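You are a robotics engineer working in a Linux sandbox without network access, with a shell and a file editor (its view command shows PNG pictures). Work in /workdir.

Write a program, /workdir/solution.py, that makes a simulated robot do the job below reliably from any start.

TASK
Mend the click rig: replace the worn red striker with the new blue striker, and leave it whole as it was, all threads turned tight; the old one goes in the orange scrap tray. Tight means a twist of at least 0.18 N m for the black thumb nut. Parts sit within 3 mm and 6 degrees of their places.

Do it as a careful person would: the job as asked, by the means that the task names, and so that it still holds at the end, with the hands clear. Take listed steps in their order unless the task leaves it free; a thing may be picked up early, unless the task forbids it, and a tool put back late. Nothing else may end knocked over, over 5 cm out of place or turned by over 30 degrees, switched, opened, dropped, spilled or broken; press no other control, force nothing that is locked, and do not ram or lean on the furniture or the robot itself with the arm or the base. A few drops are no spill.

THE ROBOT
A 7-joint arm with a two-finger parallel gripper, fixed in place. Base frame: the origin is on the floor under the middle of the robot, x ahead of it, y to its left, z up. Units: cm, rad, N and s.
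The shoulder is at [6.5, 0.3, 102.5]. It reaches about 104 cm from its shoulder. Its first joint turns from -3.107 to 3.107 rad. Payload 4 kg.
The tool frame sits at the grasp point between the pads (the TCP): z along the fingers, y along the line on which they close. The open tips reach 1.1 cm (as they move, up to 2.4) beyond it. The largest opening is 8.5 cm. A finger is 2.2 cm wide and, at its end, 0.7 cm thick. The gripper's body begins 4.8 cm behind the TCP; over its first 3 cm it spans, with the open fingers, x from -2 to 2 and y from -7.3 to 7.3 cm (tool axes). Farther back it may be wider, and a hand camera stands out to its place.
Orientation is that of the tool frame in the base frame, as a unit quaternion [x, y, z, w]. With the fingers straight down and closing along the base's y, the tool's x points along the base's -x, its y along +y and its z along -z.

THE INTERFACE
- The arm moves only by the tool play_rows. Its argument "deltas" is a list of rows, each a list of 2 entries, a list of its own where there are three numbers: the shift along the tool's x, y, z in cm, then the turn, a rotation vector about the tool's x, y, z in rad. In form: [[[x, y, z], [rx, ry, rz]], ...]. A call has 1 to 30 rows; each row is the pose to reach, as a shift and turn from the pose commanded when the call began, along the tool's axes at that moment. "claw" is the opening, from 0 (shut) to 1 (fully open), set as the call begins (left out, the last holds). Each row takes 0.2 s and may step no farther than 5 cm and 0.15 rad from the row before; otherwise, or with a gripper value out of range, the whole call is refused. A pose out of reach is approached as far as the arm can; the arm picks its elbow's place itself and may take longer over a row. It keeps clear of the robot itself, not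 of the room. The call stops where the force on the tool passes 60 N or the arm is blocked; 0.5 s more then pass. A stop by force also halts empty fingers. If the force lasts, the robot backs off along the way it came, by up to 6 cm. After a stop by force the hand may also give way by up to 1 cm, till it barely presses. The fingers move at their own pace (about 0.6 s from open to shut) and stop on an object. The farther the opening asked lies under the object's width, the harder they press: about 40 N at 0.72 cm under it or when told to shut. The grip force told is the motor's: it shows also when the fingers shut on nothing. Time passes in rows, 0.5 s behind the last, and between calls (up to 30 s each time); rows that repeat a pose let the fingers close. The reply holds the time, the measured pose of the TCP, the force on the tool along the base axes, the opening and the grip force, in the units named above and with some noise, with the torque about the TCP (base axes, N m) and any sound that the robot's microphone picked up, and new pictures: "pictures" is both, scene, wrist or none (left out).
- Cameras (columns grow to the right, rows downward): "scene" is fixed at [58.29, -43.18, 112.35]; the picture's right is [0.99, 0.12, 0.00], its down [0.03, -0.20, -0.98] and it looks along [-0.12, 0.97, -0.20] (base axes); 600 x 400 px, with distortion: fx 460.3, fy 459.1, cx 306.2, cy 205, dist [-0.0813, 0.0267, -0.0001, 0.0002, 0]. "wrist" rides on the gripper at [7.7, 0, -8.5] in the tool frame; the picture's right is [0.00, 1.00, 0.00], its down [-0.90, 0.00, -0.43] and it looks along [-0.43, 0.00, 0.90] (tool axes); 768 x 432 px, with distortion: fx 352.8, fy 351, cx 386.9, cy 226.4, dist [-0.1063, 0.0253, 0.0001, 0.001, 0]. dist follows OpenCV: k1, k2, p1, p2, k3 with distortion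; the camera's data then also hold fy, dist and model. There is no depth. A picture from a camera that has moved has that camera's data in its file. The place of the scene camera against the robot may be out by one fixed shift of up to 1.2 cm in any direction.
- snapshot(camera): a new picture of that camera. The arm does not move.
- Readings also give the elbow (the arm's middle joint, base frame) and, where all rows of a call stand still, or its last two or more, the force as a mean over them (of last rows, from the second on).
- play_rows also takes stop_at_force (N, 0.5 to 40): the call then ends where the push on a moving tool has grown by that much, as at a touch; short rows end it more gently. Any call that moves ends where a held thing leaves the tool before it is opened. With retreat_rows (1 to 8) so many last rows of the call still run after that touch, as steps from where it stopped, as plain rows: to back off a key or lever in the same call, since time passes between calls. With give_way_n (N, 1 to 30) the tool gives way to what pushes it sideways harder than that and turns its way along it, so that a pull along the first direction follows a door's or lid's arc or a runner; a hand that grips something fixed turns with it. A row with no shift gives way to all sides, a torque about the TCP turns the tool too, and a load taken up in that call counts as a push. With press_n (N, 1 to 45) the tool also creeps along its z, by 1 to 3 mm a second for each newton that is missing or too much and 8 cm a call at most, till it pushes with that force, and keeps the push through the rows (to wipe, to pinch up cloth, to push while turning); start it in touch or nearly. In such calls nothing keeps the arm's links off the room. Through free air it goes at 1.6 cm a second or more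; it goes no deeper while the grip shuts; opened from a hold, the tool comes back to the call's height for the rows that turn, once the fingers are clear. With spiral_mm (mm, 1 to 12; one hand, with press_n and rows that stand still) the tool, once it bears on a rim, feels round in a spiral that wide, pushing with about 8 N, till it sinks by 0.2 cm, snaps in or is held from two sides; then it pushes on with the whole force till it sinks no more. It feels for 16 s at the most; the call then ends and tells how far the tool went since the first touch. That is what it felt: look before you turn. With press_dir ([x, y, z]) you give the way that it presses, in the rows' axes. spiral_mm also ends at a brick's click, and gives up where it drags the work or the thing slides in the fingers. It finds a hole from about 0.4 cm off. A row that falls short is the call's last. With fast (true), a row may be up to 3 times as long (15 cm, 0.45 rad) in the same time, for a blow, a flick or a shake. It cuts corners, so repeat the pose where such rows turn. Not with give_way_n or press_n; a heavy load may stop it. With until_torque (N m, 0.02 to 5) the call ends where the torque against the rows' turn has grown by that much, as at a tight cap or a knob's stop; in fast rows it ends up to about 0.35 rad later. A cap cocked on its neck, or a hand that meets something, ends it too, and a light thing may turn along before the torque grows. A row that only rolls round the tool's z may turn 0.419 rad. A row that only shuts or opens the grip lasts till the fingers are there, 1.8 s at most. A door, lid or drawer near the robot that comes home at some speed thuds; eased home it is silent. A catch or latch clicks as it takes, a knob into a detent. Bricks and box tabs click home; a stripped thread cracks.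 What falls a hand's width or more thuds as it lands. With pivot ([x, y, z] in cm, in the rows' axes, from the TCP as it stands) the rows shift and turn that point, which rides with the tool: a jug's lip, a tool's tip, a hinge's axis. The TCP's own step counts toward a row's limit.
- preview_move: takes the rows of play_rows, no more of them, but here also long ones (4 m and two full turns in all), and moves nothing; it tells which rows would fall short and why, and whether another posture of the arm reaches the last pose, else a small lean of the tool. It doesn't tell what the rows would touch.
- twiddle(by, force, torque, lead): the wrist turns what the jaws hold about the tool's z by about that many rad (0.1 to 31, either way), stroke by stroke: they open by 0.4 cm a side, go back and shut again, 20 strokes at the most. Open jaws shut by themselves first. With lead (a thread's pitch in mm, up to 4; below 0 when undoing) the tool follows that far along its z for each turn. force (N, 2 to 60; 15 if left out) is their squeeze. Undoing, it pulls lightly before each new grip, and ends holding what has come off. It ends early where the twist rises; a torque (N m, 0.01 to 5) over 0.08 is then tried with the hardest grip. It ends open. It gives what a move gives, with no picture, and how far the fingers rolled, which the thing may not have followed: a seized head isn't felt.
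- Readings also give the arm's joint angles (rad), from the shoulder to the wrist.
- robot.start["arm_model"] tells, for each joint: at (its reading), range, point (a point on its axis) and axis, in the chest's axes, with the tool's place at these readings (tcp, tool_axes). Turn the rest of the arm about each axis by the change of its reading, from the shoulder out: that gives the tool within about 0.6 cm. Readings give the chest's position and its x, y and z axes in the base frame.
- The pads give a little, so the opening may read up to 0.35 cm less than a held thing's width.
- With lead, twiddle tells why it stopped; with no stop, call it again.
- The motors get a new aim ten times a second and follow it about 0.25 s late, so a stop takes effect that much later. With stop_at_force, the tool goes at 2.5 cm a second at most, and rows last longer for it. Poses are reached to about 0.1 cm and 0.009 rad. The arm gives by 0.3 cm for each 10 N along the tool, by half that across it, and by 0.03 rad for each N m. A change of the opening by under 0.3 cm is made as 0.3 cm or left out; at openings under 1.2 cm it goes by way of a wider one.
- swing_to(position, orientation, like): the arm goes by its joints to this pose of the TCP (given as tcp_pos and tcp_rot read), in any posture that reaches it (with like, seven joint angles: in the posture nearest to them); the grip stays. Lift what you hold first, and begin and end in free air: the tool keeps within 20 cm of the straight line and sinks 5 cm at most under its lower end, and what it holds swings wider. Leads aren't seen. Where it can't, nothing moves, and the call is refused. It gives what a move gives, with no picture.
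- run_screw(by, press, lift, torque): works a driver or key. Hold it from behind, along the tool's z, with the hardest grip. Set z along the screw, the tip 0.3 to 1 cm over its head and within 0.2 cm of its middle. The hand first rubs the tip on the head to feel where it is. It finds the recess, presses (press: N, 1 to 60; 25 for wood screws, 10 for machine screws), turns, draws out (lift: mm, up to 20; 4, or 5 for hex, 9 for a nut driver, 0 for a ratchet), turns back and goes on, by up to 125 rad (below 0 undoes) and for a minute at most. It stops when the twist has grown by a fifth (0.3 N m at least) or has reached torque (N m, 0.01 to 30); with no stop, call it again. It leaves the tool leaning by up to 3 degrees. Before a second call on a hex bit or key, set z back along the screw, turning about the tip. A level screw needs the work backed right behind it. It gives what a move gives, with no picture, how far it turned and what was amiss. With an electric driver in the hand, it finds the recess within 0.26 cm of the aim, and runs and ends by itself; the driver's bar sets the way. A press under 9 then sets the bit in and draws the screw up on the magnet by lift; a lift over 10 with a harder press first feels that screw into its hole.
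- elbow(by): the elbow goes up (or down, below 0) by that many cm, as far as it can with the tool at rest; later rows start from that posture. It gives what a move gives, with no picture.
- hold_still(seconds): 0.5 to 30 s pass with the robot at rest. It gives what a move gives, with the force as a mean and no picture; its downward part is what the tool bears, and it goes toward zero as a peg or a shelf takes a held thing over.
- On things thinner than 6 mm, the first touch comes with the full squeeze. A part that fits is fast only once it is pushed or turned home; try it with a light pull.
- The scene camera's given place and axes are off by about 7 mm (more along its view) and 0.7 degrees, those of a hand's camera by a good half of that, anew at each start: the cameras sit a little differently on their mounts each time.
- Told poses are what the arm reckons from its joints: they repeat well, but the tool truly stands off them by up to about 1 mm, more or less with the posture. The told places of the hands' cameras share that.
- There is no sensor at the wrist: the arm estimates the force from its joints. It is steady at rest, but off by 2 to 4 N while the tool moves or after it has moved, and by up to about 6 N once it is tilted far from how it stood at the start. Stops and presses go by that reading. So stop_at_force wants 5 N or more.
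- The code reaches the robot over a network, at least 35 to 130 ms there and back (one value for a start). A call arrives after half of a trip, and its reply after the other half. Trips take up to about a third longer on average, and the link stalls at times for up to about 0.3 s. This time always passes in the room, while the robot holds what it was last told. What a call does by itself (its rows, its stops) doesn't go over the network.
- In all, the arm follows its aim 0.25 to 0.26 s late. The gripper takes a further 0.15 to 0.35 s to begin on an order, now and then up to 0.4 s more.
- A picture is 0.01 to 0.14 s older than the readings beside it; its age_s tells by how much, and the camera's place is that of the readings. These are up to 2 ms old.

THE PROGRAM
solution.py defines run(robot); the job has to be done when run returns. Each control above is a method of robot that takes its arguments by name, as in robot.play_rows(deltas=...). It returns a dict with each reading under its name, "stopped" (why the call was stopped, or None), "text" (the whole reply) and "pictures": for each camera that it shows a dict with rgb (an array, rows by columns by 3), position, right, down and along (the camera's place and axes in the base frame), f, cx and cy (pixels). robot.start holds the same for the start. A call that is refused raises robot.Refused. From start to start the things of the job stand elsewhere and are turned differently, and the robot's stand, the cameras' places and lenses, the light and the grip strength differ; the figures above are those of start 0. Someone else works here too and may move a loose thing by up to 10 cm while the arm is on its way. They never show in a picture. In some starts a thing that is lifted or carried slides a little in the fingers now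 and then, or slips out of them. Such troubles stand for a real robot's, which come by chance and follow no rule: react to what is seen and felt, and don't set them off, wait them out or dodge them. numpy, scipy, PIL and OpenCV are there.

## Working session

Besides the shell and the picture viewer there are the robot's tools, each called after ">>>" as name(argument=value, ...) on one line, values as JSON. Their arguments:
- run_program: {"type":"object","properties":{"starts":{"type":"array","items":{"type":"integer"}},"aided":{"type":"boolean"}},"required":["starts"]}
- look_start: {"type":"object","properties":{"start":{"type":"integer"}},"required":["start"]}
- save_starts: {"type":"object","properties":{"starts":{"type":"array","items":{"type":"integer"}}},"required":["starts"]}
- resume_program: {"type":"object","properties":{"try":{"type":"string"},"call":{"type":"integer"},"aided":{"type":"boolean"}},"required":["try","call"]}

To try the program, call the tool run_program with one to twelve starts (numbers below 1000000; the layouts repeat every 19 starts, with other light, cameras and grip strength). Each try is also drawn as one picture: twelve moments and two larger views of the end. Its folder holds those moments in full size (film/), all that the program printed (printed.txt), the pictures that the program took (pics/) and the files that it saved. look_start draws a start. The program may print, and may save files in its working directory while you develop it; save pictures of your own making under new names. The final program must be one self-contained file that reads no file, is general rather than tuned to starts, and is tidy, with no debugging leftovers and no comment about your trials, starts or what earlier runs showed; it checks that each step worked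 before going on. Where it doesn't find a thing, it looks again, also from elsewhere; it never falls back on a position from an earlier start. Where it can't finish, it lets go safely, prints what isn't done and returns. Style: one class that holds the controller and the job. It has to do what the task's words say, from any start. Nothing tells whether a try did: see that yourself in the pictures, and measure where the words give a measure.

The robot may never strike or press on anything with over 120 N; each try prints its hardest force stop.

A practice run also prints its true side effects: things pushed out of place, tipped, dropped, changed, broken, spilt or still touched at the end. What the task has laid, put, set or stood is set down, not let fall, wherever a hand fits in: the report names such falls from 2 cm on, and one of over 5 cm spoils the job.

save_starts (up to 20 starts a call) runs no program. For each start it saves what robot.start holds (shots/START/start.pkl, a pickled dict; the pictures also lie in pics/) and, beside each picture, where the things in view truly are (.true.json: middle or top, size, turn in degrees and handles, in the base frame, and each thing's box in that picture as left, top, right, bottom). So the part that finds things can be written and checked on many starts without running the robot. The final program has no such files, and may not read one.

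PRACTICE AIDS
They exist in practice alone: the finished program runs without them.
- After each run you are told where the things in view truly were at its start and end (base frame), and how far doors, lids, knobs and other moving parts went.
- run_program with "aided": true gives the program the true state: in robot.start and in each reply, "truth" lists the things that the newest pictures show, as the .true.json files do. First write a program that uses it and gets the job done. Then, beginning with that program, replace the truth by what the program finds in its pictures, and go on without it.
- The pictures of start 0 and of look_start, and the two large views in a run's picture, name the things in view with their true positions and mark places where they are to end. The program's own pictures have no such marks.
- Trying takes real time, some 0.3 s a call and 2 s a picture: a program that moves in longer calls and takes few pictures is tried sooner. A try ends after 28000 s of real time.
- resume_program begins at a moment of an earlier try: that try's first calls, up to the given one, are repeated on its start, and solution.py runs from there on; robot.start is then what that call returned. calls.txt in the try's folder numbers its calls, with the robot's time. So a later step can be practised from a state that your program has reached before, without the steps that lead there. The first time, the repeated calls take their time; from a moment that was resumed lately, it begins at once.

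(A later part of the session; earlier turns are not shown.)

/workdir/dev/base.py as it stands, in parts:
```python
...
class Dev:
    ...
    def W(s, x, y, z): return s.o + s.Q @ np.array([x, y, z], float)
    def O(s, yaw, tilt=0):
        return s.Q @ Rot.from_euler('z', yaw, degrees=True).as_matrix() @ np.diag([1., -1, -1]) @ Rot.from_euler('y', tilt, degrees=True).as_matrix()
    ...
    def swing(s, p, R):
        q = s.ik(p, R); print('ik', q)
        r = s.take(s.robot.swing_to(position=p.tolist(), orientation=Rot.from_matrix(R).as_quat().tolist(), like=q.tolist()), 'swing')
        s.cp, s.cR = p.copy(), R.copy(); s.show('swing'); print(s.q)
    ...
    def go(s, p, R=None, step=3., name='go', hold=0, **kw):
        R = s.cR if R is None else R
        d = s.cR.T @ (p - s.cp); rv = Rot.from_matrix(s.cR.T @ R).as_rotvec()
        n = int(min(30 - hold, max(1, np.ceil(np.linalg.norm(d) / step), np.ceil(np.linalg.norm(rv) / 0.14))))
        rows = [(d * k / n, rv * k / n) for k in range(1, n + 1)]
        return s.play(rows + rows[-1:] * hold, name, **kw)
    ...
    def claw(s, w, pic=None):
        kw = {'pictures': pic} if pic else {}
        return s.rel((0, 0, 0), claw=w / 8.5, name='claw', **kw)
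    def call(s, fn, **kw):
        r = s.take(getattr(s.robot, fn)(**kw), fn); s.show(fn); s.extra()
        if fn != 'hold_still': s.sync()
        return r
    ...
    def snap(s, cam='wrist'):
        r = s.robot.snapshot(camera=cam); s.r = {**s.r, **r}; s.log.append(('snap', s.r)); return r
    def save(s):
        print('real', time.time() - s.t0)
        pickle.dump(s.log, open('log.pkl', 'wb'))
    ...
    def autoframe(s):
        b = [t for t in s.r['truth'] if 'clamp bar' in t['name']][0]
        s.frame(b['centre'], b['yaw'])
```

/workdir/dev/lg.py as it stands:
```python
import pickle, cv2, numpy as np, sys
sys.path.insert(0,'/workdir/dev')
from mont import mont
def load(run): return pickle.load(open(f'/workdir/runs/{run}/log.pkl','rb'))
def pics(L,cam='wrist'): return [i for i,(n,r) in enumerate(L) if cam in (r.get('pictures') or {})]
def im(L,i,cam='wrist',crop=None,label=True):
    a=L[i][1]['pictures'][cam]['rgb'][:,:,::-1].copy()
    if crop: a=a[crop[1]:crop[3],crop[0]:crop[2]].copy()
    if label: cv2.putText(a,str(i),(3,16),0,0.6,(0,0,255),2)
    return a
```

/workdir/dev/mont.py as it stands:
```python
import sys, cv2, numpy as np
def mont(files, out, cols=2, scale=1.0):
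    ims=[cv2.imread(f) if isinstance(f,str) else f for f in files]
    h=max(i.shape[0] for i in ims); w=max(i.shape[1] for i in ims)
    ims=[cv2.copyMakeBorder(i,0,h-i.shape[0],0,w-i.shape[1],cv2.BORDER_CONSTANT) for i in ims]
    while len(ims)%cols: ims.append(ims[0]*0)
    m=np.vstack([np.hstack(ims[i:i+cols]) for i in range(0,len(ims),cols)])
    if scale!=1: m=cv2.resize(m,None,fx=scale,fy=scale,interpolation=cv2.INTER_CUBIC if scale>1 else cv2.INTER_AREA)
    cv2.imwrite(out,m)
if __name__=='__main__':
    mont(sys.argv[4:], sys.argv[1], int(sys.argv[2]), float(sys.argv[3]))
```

View /workdir/v/a.png

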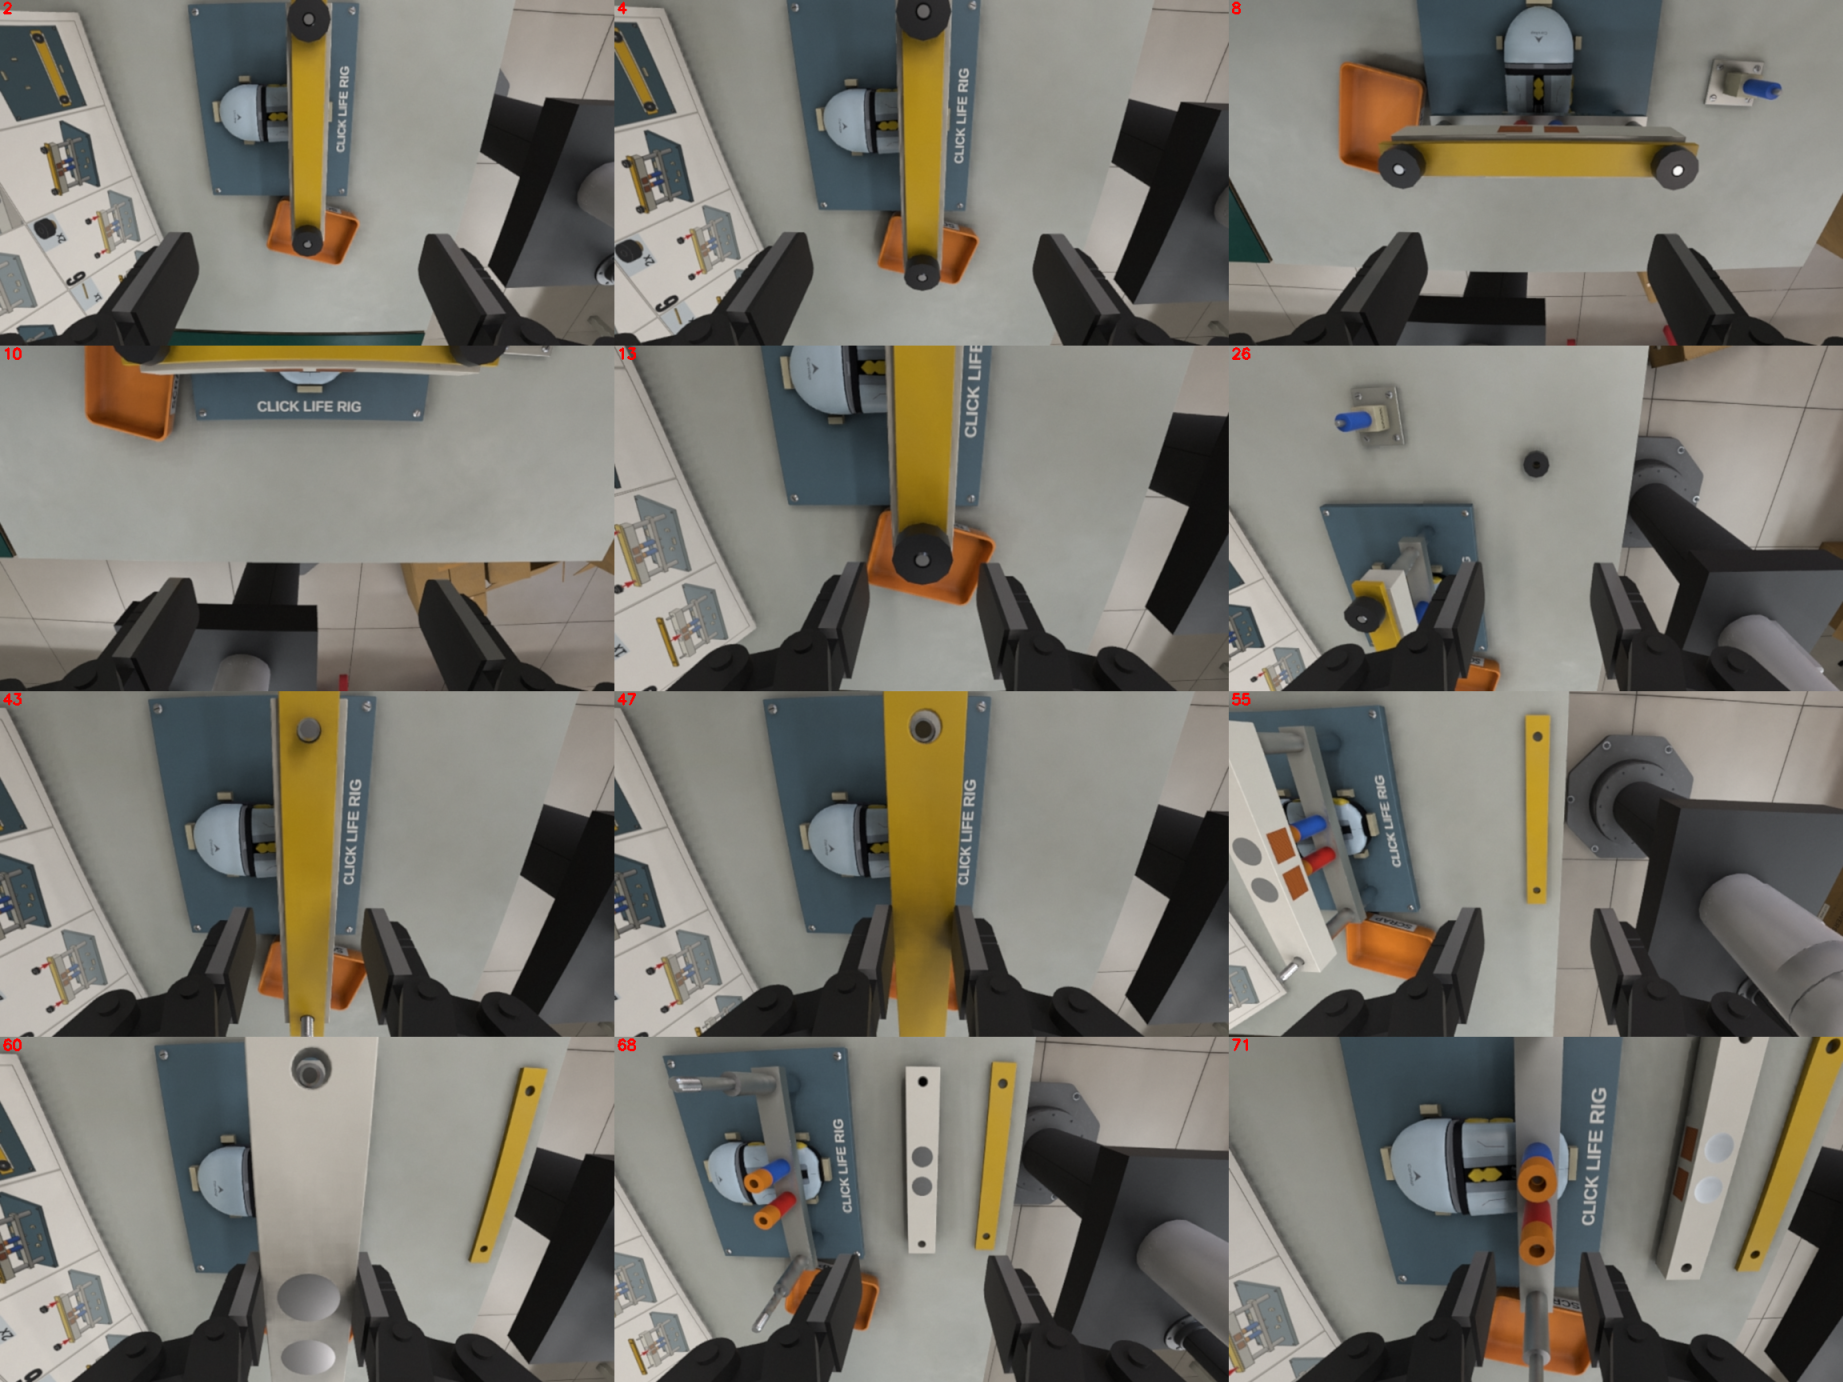

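View /workdir/v/b.png

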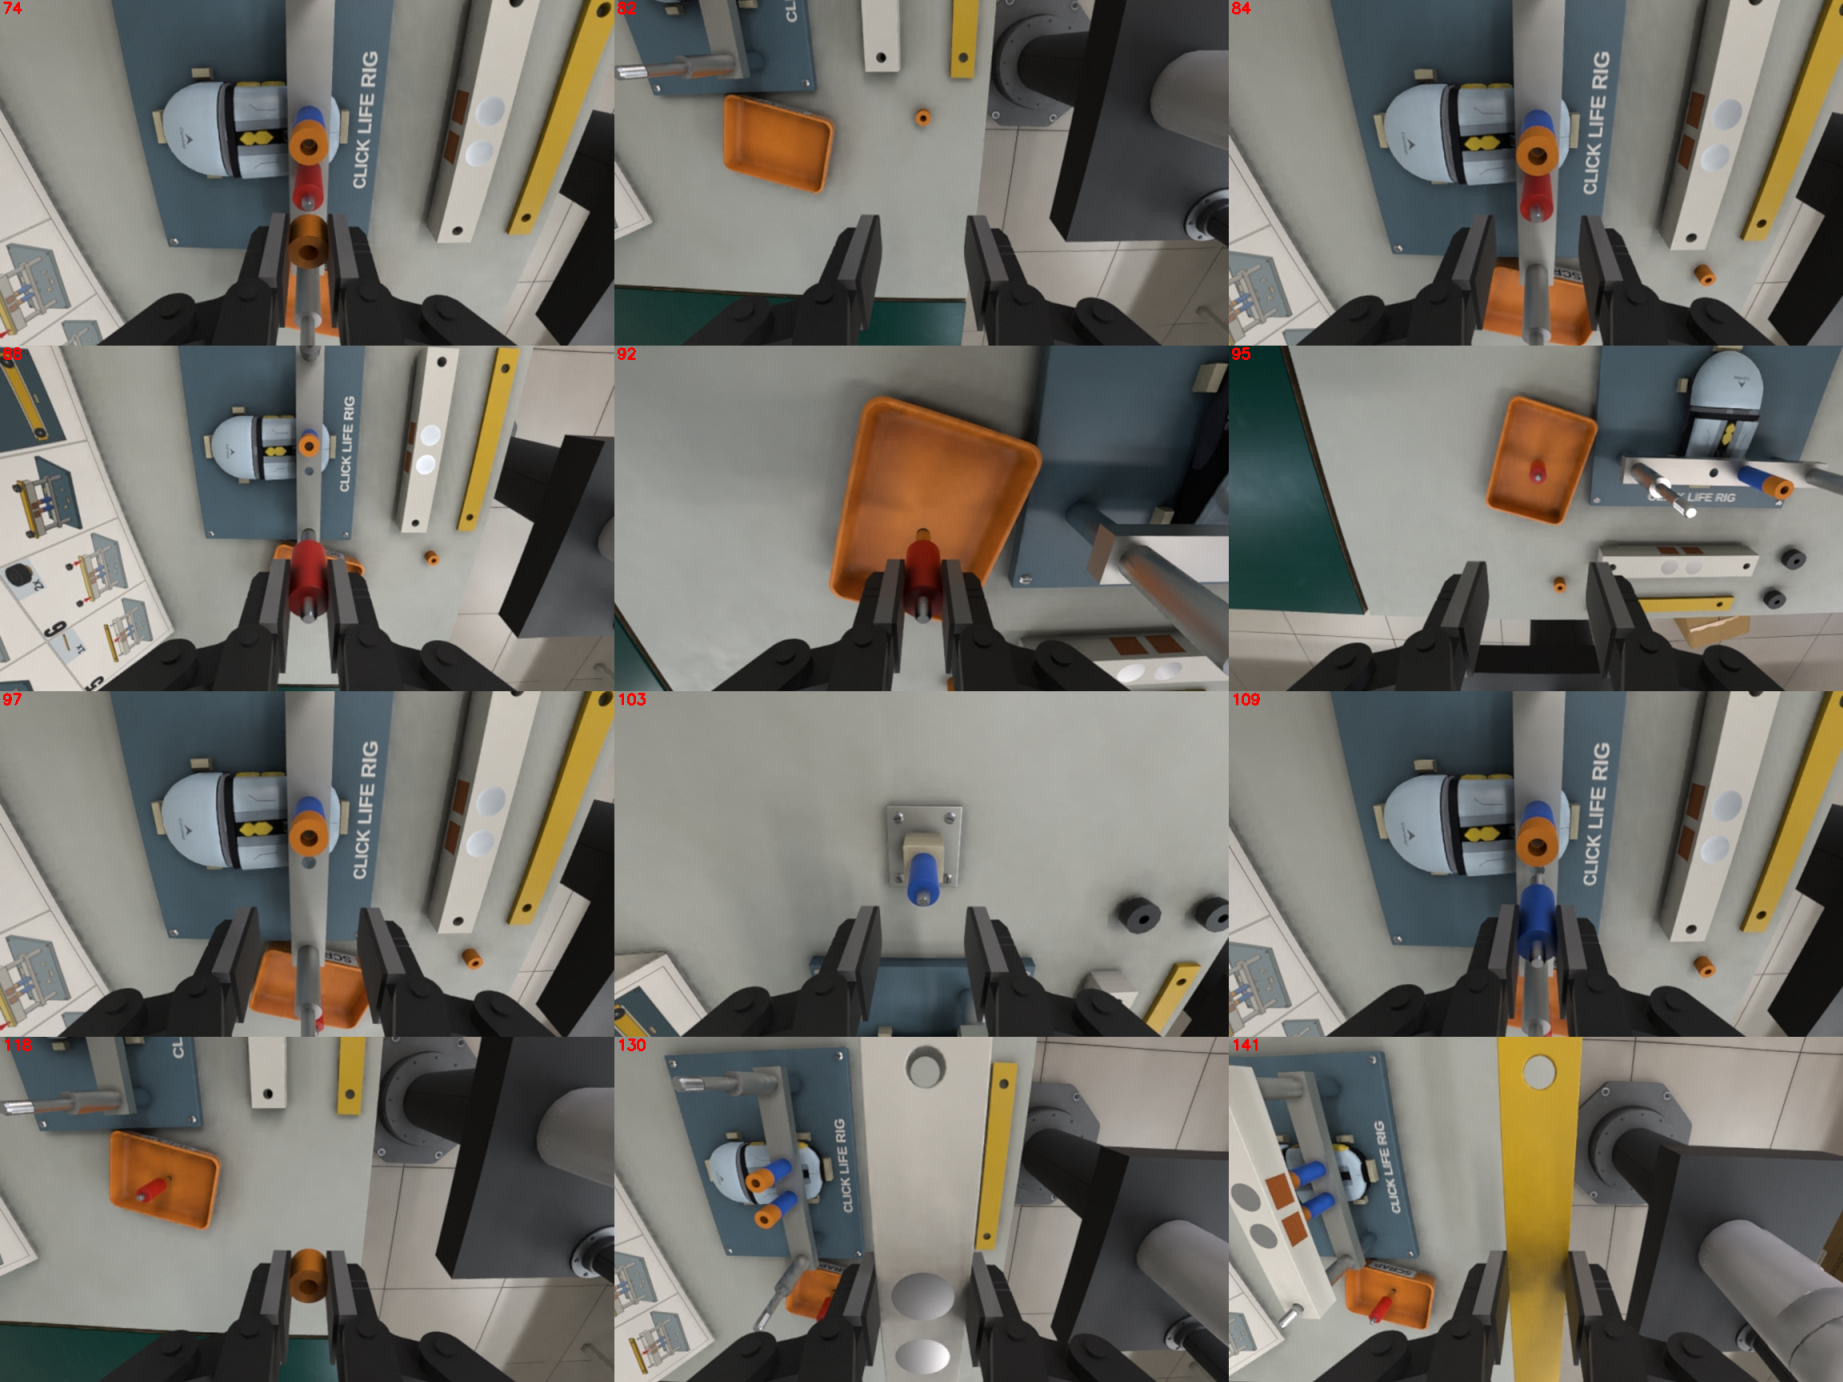

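```bash
cd /workdir && for r in 007_start14 007_start1; do echo $r; tail -62 runs/$r/printed.txt | grep -v '^ik' | grep -E 'twiddle|rolled|nut' | cut -c1-200; ls runs/$r; done; grep -n -A8 -E '^\[4[4-8]\]' runs/007_start1/printed.txt | cut -c1-230 | head -40
```

```text
007_start14
      black thumb nut [-8.8  0.  90.4] 90.0 0
      black thumb nut [ 16.9 -20.   75.8] 88.0 0
      black thumb nut [-8.8  0.  90.4] 90.0 0
      black thumb nut [ 16.9 -20.   75.8] 88.0 0
      black thumb nut [-8.8  0.  90.4] 90.0 0
      black thumb nut [ 16.9 -20.   75.8] 88.0 0
      black thumb nut [-8.8  0.  90.4] 90.0 0
      black thumb nut [ 16.9 -20.   97.1] 88.0 0
      black thumb nut [-8.8  0.  90.4] 90.0 0
      black thumb nut [ 8.8 -0.  91.1] 88.0 0
[174] twiddle: t=991.3 [ 8.8  -0.01 92.82] yaw=-130.6 e=[-0.03 -0.03 -0.34] a=[    6.    18. -2279.] F=[-0.1  0.   1.5] Tz=0.04 w=4.21 ff=0.1 q357=[ 0.92 -0.6  -2.97] 
       ['fingers rolled: 14.835', 'strokes: 6']
      black thumb nut [-8.8  0.  90.4] 90.0 0
      black thumb nut [ 8.8 -0.  90.8] -42.0 0
[176] twiddle: t=1051.2 [ 8.77 -0.   92.72] yaw=-130.7 e=[-0.03  0.01 -0.1 ] a=[-13. -17.  -2.] F=[ 0.  -1.2 -0.1] Tz=0.02 w=4.21 ff=0.2 q357=[ 0.95 -0.6  -2.97] 
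       ['fingers rolled: 12.566', 'strokes: 5']
      black thumb nut [-8.8  0.  90.4] 90.0 0
      black thumb nut [ 8.8 -0.  90.6] -43.0 0
[178] twiddle: t=1116.9 [ 8.79  0.01 92.53] yaw=59.4 e=[ 0.02  0.01 -0.19] a=[   36.    14. -2965.] F=[-0.  -1.1  2.6] Tz=0.03 w=4.16 ff=0.0 q357=[ 0.13 -0.08 -0.07] the twist at the wrist rose to the
       ['fingers rolled: 10.105', 'strokes: 6', 'stopped: the twist at the wrist rose to the torque asked for']
      black thumb nut [-8.8  0.  90.4] 90.0 0
      black thumb nut [ 8.8 -0.  90.4] 86.0 0
      black thumb nut [-8.8  0.  90.4] 90.0 0
      black thumb nut [ 8.8 -0.  90.4] 86.0 0
      black thumb nut [-8.8  0.  90.4] 90.0 0
      black thumb nut [ 8.8 -0.  90.4] 86.0 0
calls.txt
film
film.png
log.pkl
pics
printed.txt
solution.py
007_start1
      black thumb nut [-8.8  0.  90.4] 90.0 0
      black thumb nut [ 17.  -20.   75.8] 89.0 0
      black thumb nut [-8.8  0.  90.4] 90.0 0
      black thumb nut [ 17.  -20.   75.8] 89.0 0
      black thumb nut [-8.8  0.  90.4] 90.0 0
      black thumb nut [ 17.  -20.   75.8] 89.0 0
      black thumb nut [-8.8  0.  90.4] 90.0 0
      black thumb nut [ 17.1 -20.   97.1] 89.0 0
      black thumb nut [-8.8  0.  90.4] 90.0 0
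      black thumb nut [ 8.9 -0.  91.9] 89.0 0
[177] twiddle: t=1029.9 [ 8.9  -0.03 93.58] yaw=-130.2 e=[ 0.11 -0.1  -0.28] a=[   -9.     7. -2273.] F=[ 0.4  1.3 -1.5] Tz=0.0 w=4.16 ff=0.0 q357=[ 0.83 -0.58 -2.88] 
       ['fingers rolled: 14.835', 'strokes: 6']
      black thumb nut [-8.8  0.  90.4] 90.0 0
      black thumb nut [ 8.8 -0.  90.9] -43.0 0
[179] twiddle: t=1090.5 [ 8.89  0.03 93.36] yaw=-130.3 e=[-0.01  0.06 -0.22] a=[ -6. -11.  -2.] F=[-0.3  0.8 -0.5] Tz=0.09 w=4.16 ff=0.0 q357=[ 0.86 -0.6  -2.88] 
       ['fingers rolled: 12.566', 'strokes: 5']
      black thumb nut [-8.8  0.  90.4] 90.0 0
      black thumb nut [ 8.8 -0.  90.6] -43.0 0
[181] twiddle: t=1159.4 [ 8.87 -0.   93.2 ] yaw=-74.4 e=[-0.02 -0.03 -0.16] a=[  6.  10. 977.] F=[-1.5  1.1 -1. ] Tz=0.01 w=4.13 ff=0.1 q357=[ 0.64 -0.45 -1.99] the twist at the wrist rose to the torq
       ['fingers rolled: 11.903', 'strokes: 6', 'stopped: the twist at the wrist rose to the torque asked for']
      black thumb nut [-8.8  0.  90.4] 90.0 0
      black thumb nut [ 8.8 -0.  90.4] -48.0 0
      black thumb nut [-8.8  0.  90.4] 90.0 0
      black thumb nut [ 8.8 -0.  90.4] -48.0 0
      black thumb nut [-8.8  0.  90.4] 90.0 0
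      black thumb nut [ 8.8 -0.  90.4] -48.0 0
calls.txt
film
film.png
log.pkl
pics
printed.txt
solution.py
85:[44] go: t=499.3 [ 1.48 -0.02 91.01] yaw=0.2 e=[-0.02 -0.02  0.01] a=[-1.  1.  3.] F=[-0.1  0.3  0.6] Tz=0.12 w=3.35 ff=0.0 q357=[ 0.   -0.   -1.12] 
86:[45] go: t=500.4 [ 1.49  0.02 91.51] yaw=0.2 e=[-0.01  0.02 -0.04] a=[-1.  1.  3.] F=[ 0.1  0.7 -0.5] Tz=-0.13 w=3.35 ff=0.0 q357=[ 0.   -0.   -1.12] 
87:[46] claw: t=501.6 [ 1.48  0.02 91.51] yaw=0.2 e=[-0.02  0.02 -0.04] a=[-1.  1.  3.] F=[ 0.1  0.8 -0.5] Tz=-0.1 w=2.4 ff=39.3 q357=[ 0.   -0.   -1.12] 
88:[47] go: t=503.0 [ 1.52 -0.   92.96] yaw=0.2 e=[ 0.02 -0.   -2.04] a=[0. 0. 3.] F=[-0.1  0.4 -0.6] Tz=-0.21 w=0.0 ff=32.0 q357=[ 0.   -0.   -1.12] stopped in row 5: the held thing left the tool; the commanded pose is 
89-       ['stopped in row 5: the held thing left the tool; the commanded pose is now the measured one']
90-      yellow clamp bar [-0.  -0.1 89.3] -90.0 0
91:[48] go: t=504.2 [ 1.46 -0.01 99.06] yaw=0.2 e=[-0.04 -0.01  0.06] a=[0. 0. 3.] F=[ 0.5  0.9 -2.3] Tz=-0.09 w=0.0 ff=32.1 q357=[ 0.01 -0.01 -1.11] 
92-ik [-0.709  0.175 -0.     1.857  0.     1.11  -0.862]
93-[49] swing: t=506.5 [  1.47 -21.08  99.01] yaw=0.2 e=[-0.03 -0.08  0.01] a=[0. 0. 3.] F=[ 0.6  1.2 -0.1] Tz=-0.06 w=0.0 ff=32.0 q357=[ 0.07 -0.01 -0.84] 
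94-[-0.648  0.171  0.073  1.861 -0.014  1.11  -0.84 ]
95-[50] go: t=508.6 [  1.45 -21.02  78.28] yaw=0.1 e=[-0.05 -0.02 -0.02] a=[-3.  0.  1.] F=[0.5 1.3 1.8] Tz=-0.01 w=0.0 ff=32.1 q357=[ 0.03 -0.04 -0.83] 
96-[51] go: t=511.2 [  1.48 -20.97  77.44] yaw=0.1 e=[-0.02  0.03  0.34] a=[-3.  0.  1.] F=[0.2 0.6 0.8] Tz=0.02 w=0.0 ff=31.8 q357=[ 0.03 -0.04 -0.82] stopped in row 9: the force on the tool changed by as much as was aske
97-       ["stopped in row 9: the force on the tool changed by as much as was asked; the commanded pose now lies on the row's line, as far along as the tool got"]
98-      yellow clamp bar [-0.  -0.1 89.3] -90.0 0
99-[53] claw: t=512.7 [  1.48 -20.99  77.47] yaw=0.1 e=[-0.   -0.02  0.03] a=[0. 0. 0.] F=[0.  0.9 0.5] Tz=0.01 w=4.48 ff=0.1 q357=[ 0.03 -0.04 -0.82] 
```

```bash
cd /workdir && cat > /tmp/m.py <<'E'
import sys; sys.path.insert(0,'/workdir/dev')
from lg import *
L=load('007_start14')
print(L[0][1]['arm_model']); print([k for k in L[0][1]]); print(L[15][1]['text']); print({k:v for k,v in L[15][1].items() if k not in('text','pictures','truth')})
ims=[cv2.imread(f'shots/{s}/pics/000_scene.png')[:230,a:a+260] for s,a in [(0,60),(4,70),(17,10),(14,300),(2,100),(5,60)]]
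mont(ims,'v/a.png',3,2.2)
E
python3 /tmp/m.py
```

```text
{'at': [-0.35465, 0.23283, 0.38886, 1.28386, -0.08796, 1.64096, -2.41362], 'range': [[-3.05433, 3.05433], [-2.19911, 2.19911], [-3.05433, 3.05433], [0.03491, 2.53073], [-3.05433, 3.05433], [-2.04204, 2.04204], [-3.05433, 3.05433]], 'point': [[6.0, 0.0, -12.84], [5.81, -0.5, 0.0], [10.14, -2.79, 20.47], [15.12, -4.0, 40.89], [31.07, -17.36, 42.3], [38.97, -24.38, 43.05], [38.99, -24.37, 26.31]], 'axis': [[0.0, 0.0, 1.0], [0.3473, 0.9377, 0.0], [-0.2163, 0.0801, -0.973], [0.6673, 0.7396, -0.0874], [-0.7447, 0.6636, -0.0707], [0.6653, 0.7466, 0.0001], [-0.0006, 0.0004, 1.0]], 'slides': [False, False, False, False, False, False, False], 'tcp': [39.0, -24.38, 12.1], 'tool_axes': [[-1.0, -0.0002, -0.0006], [-0.0002, 1.0, -0.0004], [0.0006, -0.0004, -1.0]]}
['stopped', 'text', 'time', 'tcp_pos', 'tcp_rot', 'force', 'torque', 'width', 'finger_force', 'joint angles', 'elbow', 'chest position', 'chest axes', 'truth', 'pictures', 'arm_model']
time: 98.2
tcp_pos: [54.0, -2.69, 92.67]
tcp_rot: [-0.17, 0.985, -0.004, 0.0]
force: [0.2, -1.6, 0.7]
mean force: [0.17, -1.59, 0.73]
torque: [0.06, -0.03, -0.06]
width: 4.21
finger_force: 0.1
joint angles: [-0.642, 0.756, -1.049, 1.55, 0.686, 1.241, 2.965]
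elbow: [28.29, -17.7, 133.49]
chest position: [0.0, -0.01, 102.47]
chest axes: [[1.0, 0.0, 0.0], [0.0, 1.0, 0.0], [0.0, 0.0, 1.0]]
fingers rolled: -14.486
strokes: 5
{'stopped': None, 'time': 98.2, 'tcp_pos': [54.0, -2.69, 92.67], 'tcp_rot': [-0.17, 0.985, -0.004, 0.0], 'force': [0.2, -1.6, 0.7], 'mean force': [0.17, -1.59, 0.73], 'torque': [0.06, -0.03, -0.06], 'width': 4.21, 'finger_force': 0.1, 'joint angles': [-0.642, 0.756, -1.049, 1.55, 0.686, 1.241, 2.965], 'elbow': [28.29, -17.7, 133.49], 'chest position': [0.0, -0.01, 102.47], 'chest axes': [[1.0, 0.0, 0.0], [0.0, 1.0, 0.0], [0.0, 0.0, 1.0]], 'fingers rolled': -14.486, 'strokes': 5}
```

View /workdir/v/a.png

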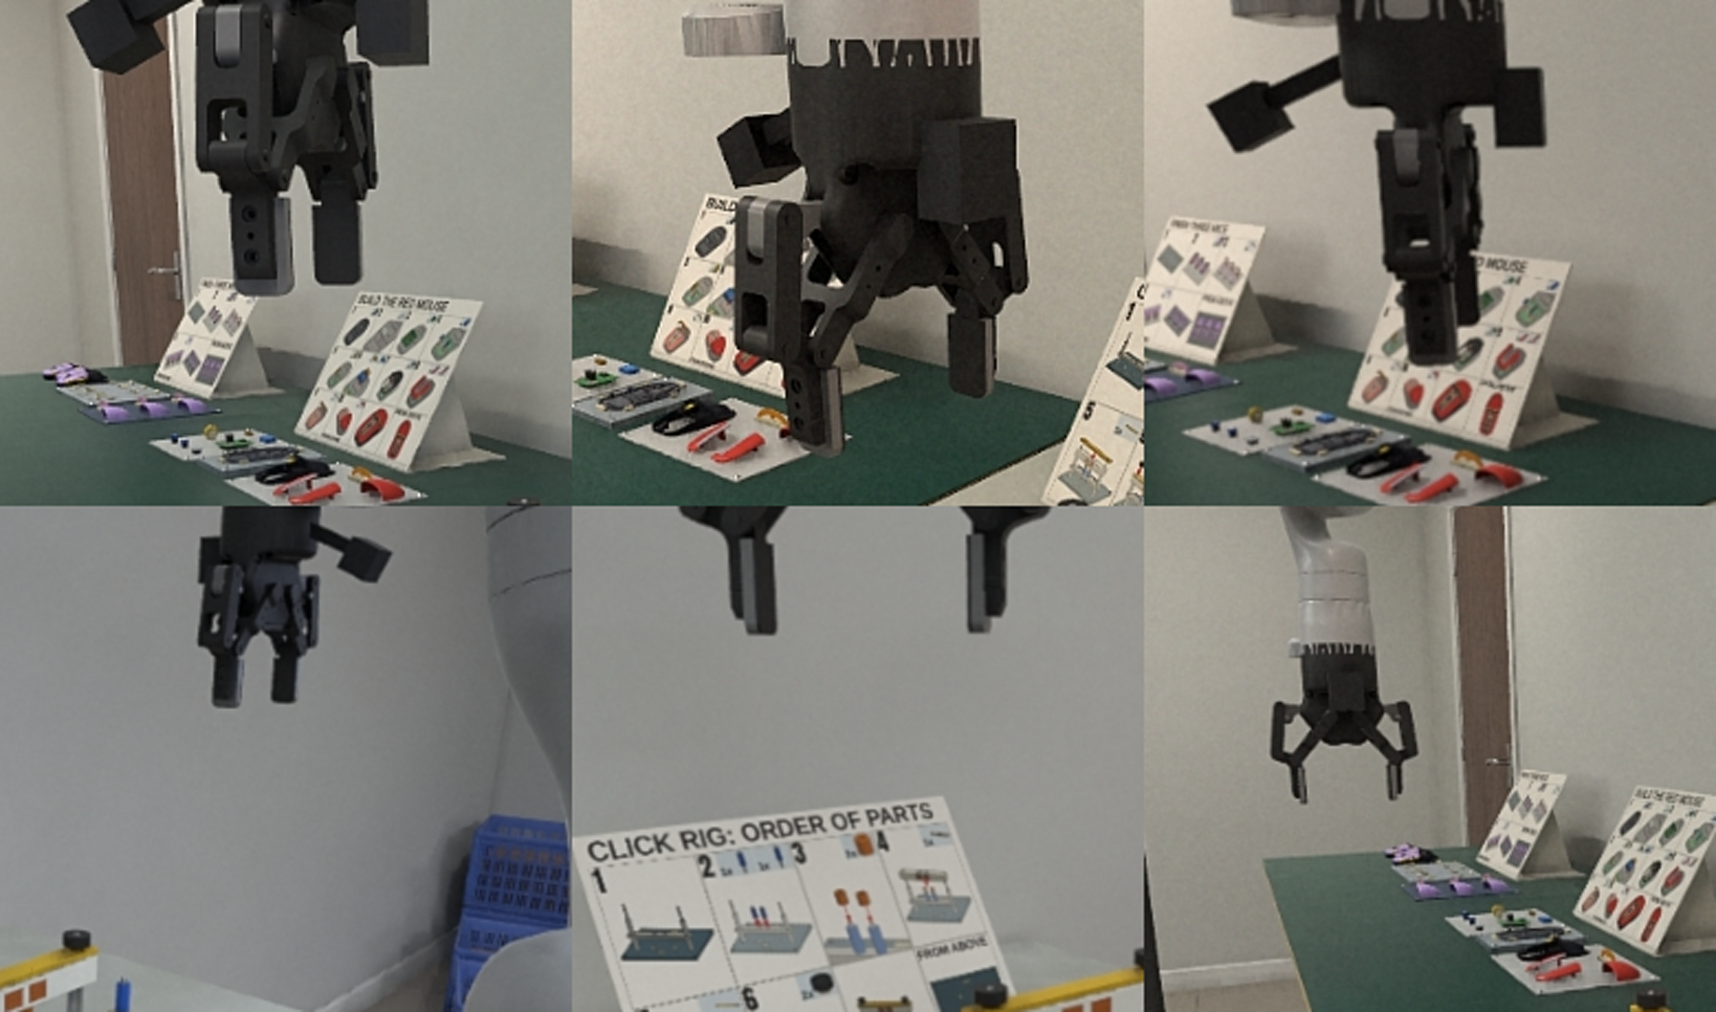

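```bash
cd /workdir && cat > dev/e6.py <<'E'
def run(robot):
    s = Dev(robot)
    s.show = lambda name: None
    def nut(x):
        s.snap()
        for t in s.r['truth']:
            if 'nut' in t['name']:
                c = s.Q.T @ (np.array(t['centre']) - s.o)
                if abs(c[0] - x) < 2: print('   nut', c, t['yaw'], {k: v for k, v in t.items() if k not in ('name', 'centre', 'size', 'yaw', 'box', 'tilt', 'foot_top_z')})
    try:
        s.autoframe()
        s.swing(s.W(0, 0, 97), s.O(0)); s.claw(0)
        for k in range(2):
            s.go(s.W(0, 0, 93.2), s.O(0))
            s.go(s.W(0, 0, 91), s.O(0), stop_at_force=5, step=0.15); print('touch', s.p[2], s.r['force'])
        s.go(s.W(0, 0, 97), s.O(0), claw=4.4 / 8.5)
        s.swing(s.W(-8.8, 0, 97), s.O(0))
        s.go(s.W(-8.8, 0, 92.35), s.O(0), step=0.5, hold=2); nut(-8.8)
        s.call('twiddle', by=-2, lead=-1.25, force=30); nut(-8.8)
        for T in (0.12, 0.2, 0.3, 0.45, 0.6, 0.9, 1.4):
            print('T', T)
            s.call('twiddle', by=3, lead=1.25, force=30, torque=T); nut(-8.8)
        s.go(s.cp + [0, 0, 6])
    finally:
        s.save()
E
cat dev/base.py dev/e6.py > solution.py
```

```text
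(no output)
```

>>> run_program(starts=[2,8,11], aided=true)

```text
start 2: the program ran to its end; ended at 137 s after 27 calls; force stops 0; side effects: none; picture: runs/008_start2/film.png
truly, at the start (base frame, cm): new blue striker middle [71.8, 17.3, 79.0], turned -45.0 degrees; blue striker middle [54.5, 28.9, 82.4], turned -45.0 degrees; orange buffer middle [52.3, 31.2, 85.5], turned -45.0 degrees; orange buffer middle [54.5, 28.9, 85.5], turned -45.0 degrees; white coil block middle [53.4, 30.1, 87.7], turned -45.0 degrees; yellow clamp bar middle [53.4, 30.1, 89.3], turned -45.0 degrees; black thumb nut middle [47.2, 36.3, 90.4], turned -45.0 degrees; black thumb nut middle [59.6, 23.8, 90.4], turned -45.0 degrees; worn red striker middle [52.3, 31.2, 82.4], turned -45.0 degrees; orange scrap tray top [37.8, 51.3, 75.4], turned -45.0 degrees
truly, at the end (base frame, cm): new blue striker middle [71.8, 17.3, 79.0], turned -45.0 degrees; blue striker middle [54.5, 28.9, 82.4], turned -45.0 degrees; orange buffer middle [52.3, 31.2, 85.5], turned -45.0 degrees; orange buffer middle [54.5, 28.9, 85.5], turned -45.0 degrees; white coil block middle [53.4, 30.1, 87.7], turned -45.0 degrees; yellow clamp bar middle [53.4, 30.1, 89.3], turned -45.0 degrees; black thumb nut middle [47.2, 36.3, 90.4], turned -84.0 degrees; black thumb nut middle [59.6, 23.8, 90.4], turned -45.0 degrees; worn red striker middle [52.3, 31.2, 82.4], turned -45.0 degrees; orange scrap tray top [37.8, 51.3, 75.4], turned -45.0 degrees; right mouse button middle [53.3, 32.5, 78.9], turned to -0.0 degrees (shut 0.0, open 1.0); left mouse button middle [55.9, 30.0, 78.9], turned to -0.0 degrees (shut 0.0, open 1.0); white palm cover middle [59.2, 35.9, 78.6], turned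 -45.0 degrees; finished mouse middle [56.5, 33.1, 78.1], turned -45.0 degrees; orange scrap tray middle [37.8, 51.3, 76.2], turned -45.0 degrees; leaflet middle [66.4, 56.4, 88.3], turned -40.0 degrees
truly, parts that move: right mouse button turns from 0 (shut) to 1 (open) degrees: -0 at the start, -0 to -0 on the way, -0 at the end; left mouse button turns from 0 (shut) to 1 (open) degrees: -0 at the start, -0 to -0 on the way, -0 at the end; yellow speed button slides from 0 (shut) to 1 (open) mm: -0 at the start, -0 to -0 on the way, -0 at the end; scroll wheel turns from 0 (shut) to 360 (open) degrees: -0 at the start, -0 to -0 on the way, -0 at the end
ik [ 0.563  0.658 -0.     1.165  0.     1.319 -1.349]
[ 0.579  0.66   0.03   1.161 -0.016  1.325 -1.335]
       ["stopped in row 12: the force on the tool changed by as much as was asked; the commanded pose now lies on the row's line, as far along as the tool got"]
touch 92.02 [0.3, 2.2, 1.1]
       ["stopped in row 10: the force on the tool changed by as much as was asked; the commanded pose now lies on the row's line, as far along as the tool got"]
touch 92.02 [0.2, 1.0, 0.4]
ik [ 0.72   0.627 -0.     1.221  0.     1.294 -1.506]
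[ 0.733  0.623  0.026  1.227 -0.019  1.29  -1.489]
   nut [-8.768 -0.    90.4  ] -45.0 {}
       ['fingers rolled: -2.007', 'strokes: 2']
   nut [-8.768 -0.    90.4  ] 70.0 {}
T 0.12
       ['fingers rolled: 2.007', 'strokes: 3', 'stopped: the twist at the wrist rose to the torque asked for']
   nut [-8.768 -0.    90.4  ] -56.0 {}
T 0.2
       ['fingers rolled: 0.017', 'strokes: 2', 'stopped: the twist at the wrist rose to the torque asked for']
   nut [-8.768 -0.    90.4  ] -65.0 {}
T 0.3
       ['fingers rolled: 0.017', 'strokes: 2', 'stopped: the twist at the wrist rose to the torque asked for']
   nut [-8.768 -0.    90.4  ] -66.0 {}
T 0.45
       ['fingers rolled: 0.017', 'strokes: 2', 'stopped: the twist at the wrist rose to the torque asked for']
   nut [-8.768 -0.    90.4  ] -69.0 {}
T 0.6
       ['fingers rolled: 0.017', 'strokes: 2', 'stopped: the twist at the wrist rose to the torque asked for']
   nut [-8.768 -0.    90.4  ] -79.0 {}
T 0.9
       ['fingers rolled: 3.002', 'strokes: 3']
   nut [-8.768 -0.    90.4  ] -83.0 {}
T 1.4
       ['fingers rolled: 3.002', 'strokes: 3']
   nut [-8.768 -0.    90.4  ] -84.0 {}
real 471.13696670532227

start 8: the program ran to its end; ended at 148 s after 27 calls; force stops 0; side effects: none; picture: runs/008_start8/film.png
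truly, at the start (base frame, cm): new blue striker middle [71.8, 17.3, 79.0], turned -45.0 degrees; blue striker middle [54.5, 28.9, 82.4], turned -45.0 degrees; orange buffer middle [54.5, 28.9, 85.5], turned -45.0 degrees; white coil block middle [53.4, 30.1, 87.7], turned -45.0 degrees; yellow clamp bar middle [53.4, 30.1, 89.3], turned -45.0 degrees; black thumb nut middle [47.2, 36.3, 90.4], turned -45.0 degrees; black thumb nut middle [59.6, 23.8, 90.4], turned -45.0 degrees; worn red striker middle [52.3, 31.2, 82.4], turned -45.0 degrees; orange scrap tray top [37.8, 51.3, 75.4], turned -45.0 degrees
truly, at the end (base frame, cm): new blue striker middle [71.8, 17.3, 79.0], turned -45.0 degrees; blue striker middle [54.5, 28.9, 82.4], turned -45.0 degrees; orange buffer middle [54.5, 28.9, 85.5], turned -45.0 degrees; white coil block middle [53.4, 30.1, 87.7], turned -45.0 degrees; yellow clamp bar middle [53.4, 30.1, 89.3], turned -45.0 degrees; black thumb nut middle [47.2, 36.3, 90.4], turned -84.0 degrees; black thumb nut middle [59.6, 23.8, 90.4], turned -45.0 degrees; worn red striker middle [52.3, 31.2, 82.4], turned -45.0 degrees; orange scrap tray top [37.8, 51.3, 75.4], turned -45.0 degrees; right mouse button middle [53.3, 32.5, 78.9], turned to -0.0 degrees (shut 0.0, open 1.0); yellow speed button middle [55.8, 32.4, 79.6], slid to -0.0 (shut 0.0, open 0.1); left mouse button middle [55.9, 30.0, 78.9], turned to -0.0 degrees (shut 0.0, open 1.0); white palm cover middle [59.2, 35.9, 78.6], turned -45.0 degrees; finished mouse middle [56.5, 33.1, 78.1], turned -45.0 degrees; orange scrap tray middle [37.8, 51.3, 76.2], turned -45.0 degrees; leaflet middle [76.4, 54.4, 88.3], turned -63.0 degrees
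truly, parts that move: yellow speed button slides from 0 (shut) to 1 (open) mm: -0 at the start, -0 to -0 on the way, -0 at the end; left mouse button turns from 0 (shut) to 1 (open) degrees: -0 at the start, -0 to -0 on the way, -0 at the end; right mouse button turns from 0 (shut) to 1 (open) degrees: -0 at the start, -0 to -0 on the way, -0 at the end; yellow thumb button slides from 0 (shut) to 1 (open) mm: -0 at the start, -0 to -0 on the way, -0 at the end; scroll wheel turns from 0 (shut) to 360 (open) degrees: -0 at the start, -0 to -0 on the way, -0 at the end
ik [ 0.563  0.658  0.     1.165 -0.     1.319 -1.349]
[ 0.572  0.66   0.017  1.161 -0.01   1.325 -1.34 ]
       ["stopped in row 12: the force on the tool changed by as much as was asked; the commanded pose now lies on the row's line, as far along as the tool got"]
touch 92.02 [0.6, -1.4, 2.2]
       ["stopped in row 10: the force on the tool changed by as much as was asked; the commanded pose now lies on the row's line, as far along as the tool got"]
touch 91.99 [-0.7, -0.8, 3.0]
ik [ 0.72   0.627  0.     1.221 -0.     1.294 -1.506]
[ 0.733  0.625  0.019  1.223 -0.009  1.293 -1.499]
   nut [-8.768 -0.    90.4  ] -45.0 {}
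       ['fingers rolled: -2.007', 'strokes: 3']
   nut [-8.768 -0.    90.4  ] 69.0 {}
T 0.12
       ['fingers rolled: 2.112', 'strokes: 3', 'stopped: the twist at the wrist rose to the torque asked for']
   nut [-8.768 -0.    90.4  ] -61.0 {}
T 0.2
       ['fingers rolled: 0.017', 'strokes: 2', 'stopped: the twist at the wrist rose to the torque asked for']
   nut [-8.768 -0.    90.4  ] -68.0 {}
T 0.3
       ['fingers rolled: 0.017', 'strokes: 2', 'stopped: the twist at the wrist rose to the torque asked for']
   nut [-8.768 -0.    90.4  ] -72.0 {}
T 0.45
       ['fingers rolled: 0.017', 'strokes: 2', 'stopped: the twist at the wrist rose to the torque asked for']
   nut [-8.768 -0.    90.4  ] -74.0 {}
T 0.6
       ['fingers rolled: 0.017', 'strokes: 2', 'stopped: the twist at the wrist rose to the torque asked for']
   nut [-8.768 -0.    90.4  ] -79.0 {}
T 0.9
       ['fingers rolled: 3.002', 'strokes: 3']
   nut [-8.768 -0.    90.4  ] -82.0 {}
T 1.4
       ['fingers rolled: 3.002', 'strokes: 3']
   nut [-8.768 -0.    90.4  ] -84.0 {}
real 494.46814250946045

start 11: the program ran to its end; ended at 144 s after 27 calls; force stops 0; side effects: none; picture: runs/008_start11/film.png
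truly, at the start (base frame, cm): new blue striker middle [71.8, 17.3, 79.0], turned -45.0 degrees; blue striker middle [54.5, 28.9, 82.4], turned -45.0 degrees; orange buffer middle [52.3, 31.2, 85.5], turned -45.0 degrees; orange buffer middle [54.5, 28.9, 85.5], turned -45.0 degrees; white coil block middle [53.4, 30.1, 87.7], turned -45.0 degrees; yellow clamp bar middle [53.4, 30.1, 89.3], turned -45.0 degrees; black thumb nut middle [47.2, 36.3, 90.4], turned -45.0 degrees; black thumb nut middle [59.6, 23.8, 90.4], turned -45.0 degrees; worn red striker middle [52.3, 31.2, 82.4], turned -45.0 degrees; orange scrap tray top [37.8, 51.3, 75.4], turned -45.0 degrees
truly, at the end (base frame, cm): new blue striker middle [71.8, 17.3, 79.0], turned -45.0 degrees; blue striker middle [54.5, 28.9, 82.4], turned -45.0 degrees; orange buffer middle [52.3, 31.2, 85.5], turned -45.0 degrees; orange buffer middle [54.5, 28.9, 85.5], turned -45.0 degrees; white coil block middle [53.4, 30.1, 87.7], turned -45.0 degrees; yellow clamp bar middle [53.4, 30.1, 89.3], turned -45.0 degrees; black thumb nut middle [47.2, 36.3, 90.4], turned -85.0 degrees; black thumb nut middle [59.6, 23.8, 90.4], turned -45.0 degrees; worn red striker middle [52.3, 31.2, 82.4], turned -45.0 degrees; orange scrap tray top [37.8, 51.3, 75.4], turned -45.0 degrees; right mouse button middle [53.3, 32.5, 78.9], turned to -0.0 degrees (shut 0.0, open 1.0); frosted light guide middle [57.2, 33.9, 79.0], turned -45.0 degrees; left mouse button middle [55.9, 30.0, 78.9], turned to -0.0 degrees (shut 0.0, open 1.0); white palm cover middle [59.2, 35.9, 78.6], turned -45.0 degrees; finished mouse middle [56.5, 33.1, 78.1], turned -45.0 degrees; orange scrap tray middle [37.8, 51.3, 76.2], turned -45.0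 degrees
truly, parts that move: right mouse button turns from 0 (shut) to 1 (open) degrees: -0 at the start, -0 to -0 on the way, -0 at the end; left mouse button turns from 0 (shut) to 1 (open) degrees: -0 at the start, -0 to -0 on the way, -0 at the end; yellow speed button slides from 0 (shut) to 1 (open) mm: -0 at the start, -0 to -0 on the way, -0 at the end; scroll wheel turns from 0 (shut) to 360 (open) degrees: -0 at the start, -0 to -0 on the way, -0 at the end
ik [ 0.564  0.657 -0.     1.165  0.     1.319 -1.349]
[ 0.555  0.658 -0.016  1.166  0.007  1.319 -1.353]
       ["stopped in row 12: the force on the tool changed by as much as was asked; the commanded pose now lies on the row's line, as far along as the tool got"]
touch 92.0 [-0.6, -0.4, 1.4]
       ["stopped in row 11: the force on the tool changed by as much as was asked; the commanded pose now lies on the row's line, as far along as the tool got"]
touch 92.0 [-0.4, -1.0, 0.6]
ik [ 0.721  0.627 -0.     1.221  0.     1.294 -1.506]
[ 0.717  0.625 -0.01   1.222  0.009  1.295 -1.513]
   nut [-8.768 -0.    90.4  ] -45.0 {}
       ['fingers rolled: -2.007', 'strokes: 2']
   nut [-8.768 -0.    90.4  ] 70.0 {}
T 0.12
       ['fingers rolled: 2.112', 'strokes: 3', 'stopped: the twist at the wrist rose to the torque asked for']
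   nut [-8.768 -0.    90.4  ] -59.0 {}
T 0.2
       ['fingers rolled: 0.035', 'strokes: 2', 'stopped: the twist at the wrist rose to the torque asked for']
   nut [-8.768 -0.    90.4  ] -73.0 {}
T 0.3
       ['fingers rolled: 0.017', 'strokes: 2', 'stopped: the twist at the wrist rose to the torque asked for']
   nut [-8.768 -0.    90.4  ] -75.0 {}
T 0.45
       ['fingers rolled: 0.017', 'strokes: 2', 'stopped: the twist at the wrist rose to the torque asked for']
   nut [-8.768 -0.    90.4  ] -78.0 {}
T 0.6
       ['fingers rolled: 0.017', 'strokes: 2', 'stopped: the twist at the wrist rose to the torque asked for']
   nut [-8.768 -0.    90.4  ] -82.0 {}
T 0.9
       ['fingers rolled: 3.002', 'strokes: 3']
   nut [-8.768 -0.    90.4  ] -84.0 {}
T 1.4
       ['fingers rolled: 3.002', 'strokes: 4']
   nut [-8.768 -0.    90.4  ] -85.0 {}
real 493.68019795417786
```

>>> save_starts(starts=[100,101,102,103,104,105,106,107,108,109,110,111,112,113,114,115,116,117,118,119])

```text
shots/100: start.pkl, pics/000_scene.true.json, pics/000_wrist.true.json
shots/101: start.pkl, pics/000_scene.true.json, pics/000_wrist.true.json
shots/102: start.pkl, pics/000_scene.true.json, pics/000_wrist.true.json
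shots/103: start.pkl, pics/000_scene.true.json, pics/000_wrist.true.json
shots/104: start.pkl, pics/000_scene.true.json, pics/000_wrist.true.json
shots/105: start.pkl, pics/000_scene.true.json, pics/000_wrist.true.json
shots/106: start.pkl, pics/000_scene.true.json, pics/000_wrist.true.json
shots/107: start.pkl, pics/000_scene.true.json, pics/000_wrist.true.json
shots/108: start.pkl, pics/000_scene.true.json, pics/000_wrist.true.json
shots/109: start.pkl, pics/000_scene.true.json, pics/000_wrist.true.json
shots/110: start.pkl, pics/000_scene.true.json, pics/000_wrist.true.json
shots/111: start.pkl, pics/000_scene.true.json, pics/000_wrist.true.json
shots/112: start.pkl, pics/000_scene.true.json, pics/000_wrist.true.json
shots/113: start.pkl, pics/000_scene.true.json, pics/000_wrist.true.json
shots/114: start.pkl, pics/000_scene.true.json, pics/000_wrist.true.json
shots/115: start.pkl, pics/000_scene.true.json, pics/000_wrist.true.json
shots/116: start.pkl, pics/000_scene.true.json, pics/000_wrist.true.json
shots/117: start.pkl, pics/000_scene.true.json, pics/000_wrist.true.json
shots/118: start.pkl, pics/000_scene.true.json, pics/000_wrist.true.json
shots/119: start.pkl, pics/000_scene.true.json, pics/000_wrist.true.json
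```

>>> save_starts(starts=[120,121,122,123,124,125,126,127,128,129,130,131,132,133,134,135,136,137,138,139])

```text
shots/120: start.pkl, pics/000_scene.true.json, pics/000_wrist.true.json
shots/121: start.pkl, pics/000_scene.true.json, pics/000_wrist.true.json
shots/122: start.pkl, pics/000_scene.true.json, pics/000_wrist.true.json
shots/123: start.pkl, pics/000_scene.true.json, pics/000_wrist.true.json
shots/124: start.pkl, pics/000_scene.true.json, pics/000_wrist.true.json
shots/125: start.pkl, pics/000_scene.true.json, pics/000_wrist.true.json
shots/126: start.pkl, pics/000_scene.true.json, pics/000_wrist.true.json
shots/127: start.pkl, pics/000_scene.true.json, pics/000_wrist.true.json
shots/128: start.pkl, pics/000_scene.true.json, pics/000_wrist.true.json
shots/129: start.pkl, pics/000_scene.true.json, pics/000_wrist.true.json
shots/130: start.pkl, pics/000_scene.true.json, pics/000_wrist.true.json
shots/131: start.pkl, pics/000_scene.true.json, pics/000_wrist.true.json
shots/132: start.pkl, pics/000_scene.true.json, pics/000_wrist.true.json
shots/133: start.pkl, pics/000_scene.true.json, pics/000_wrist.true.json
shots/134: start.pkl, pics/000_scene.true.json, pics/000_wrist.true.json
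shots/135: start.pkl, pics/000_scene.true.json, pics/000_wrist.true.json
shots/136: start.pkl, pics/000_scene.true.json, pics/000_wrist.true.json
shots/137: start.pkl, pics/000_scene.true.json, pics/000_wrist.true.json
shots/138: start.pkl, pics/000_scene.true.json, pics/000_wrist.true.json
shots/139: start.pkl, pics/000_scene.true.json, pics/000_wrist.true.json
```

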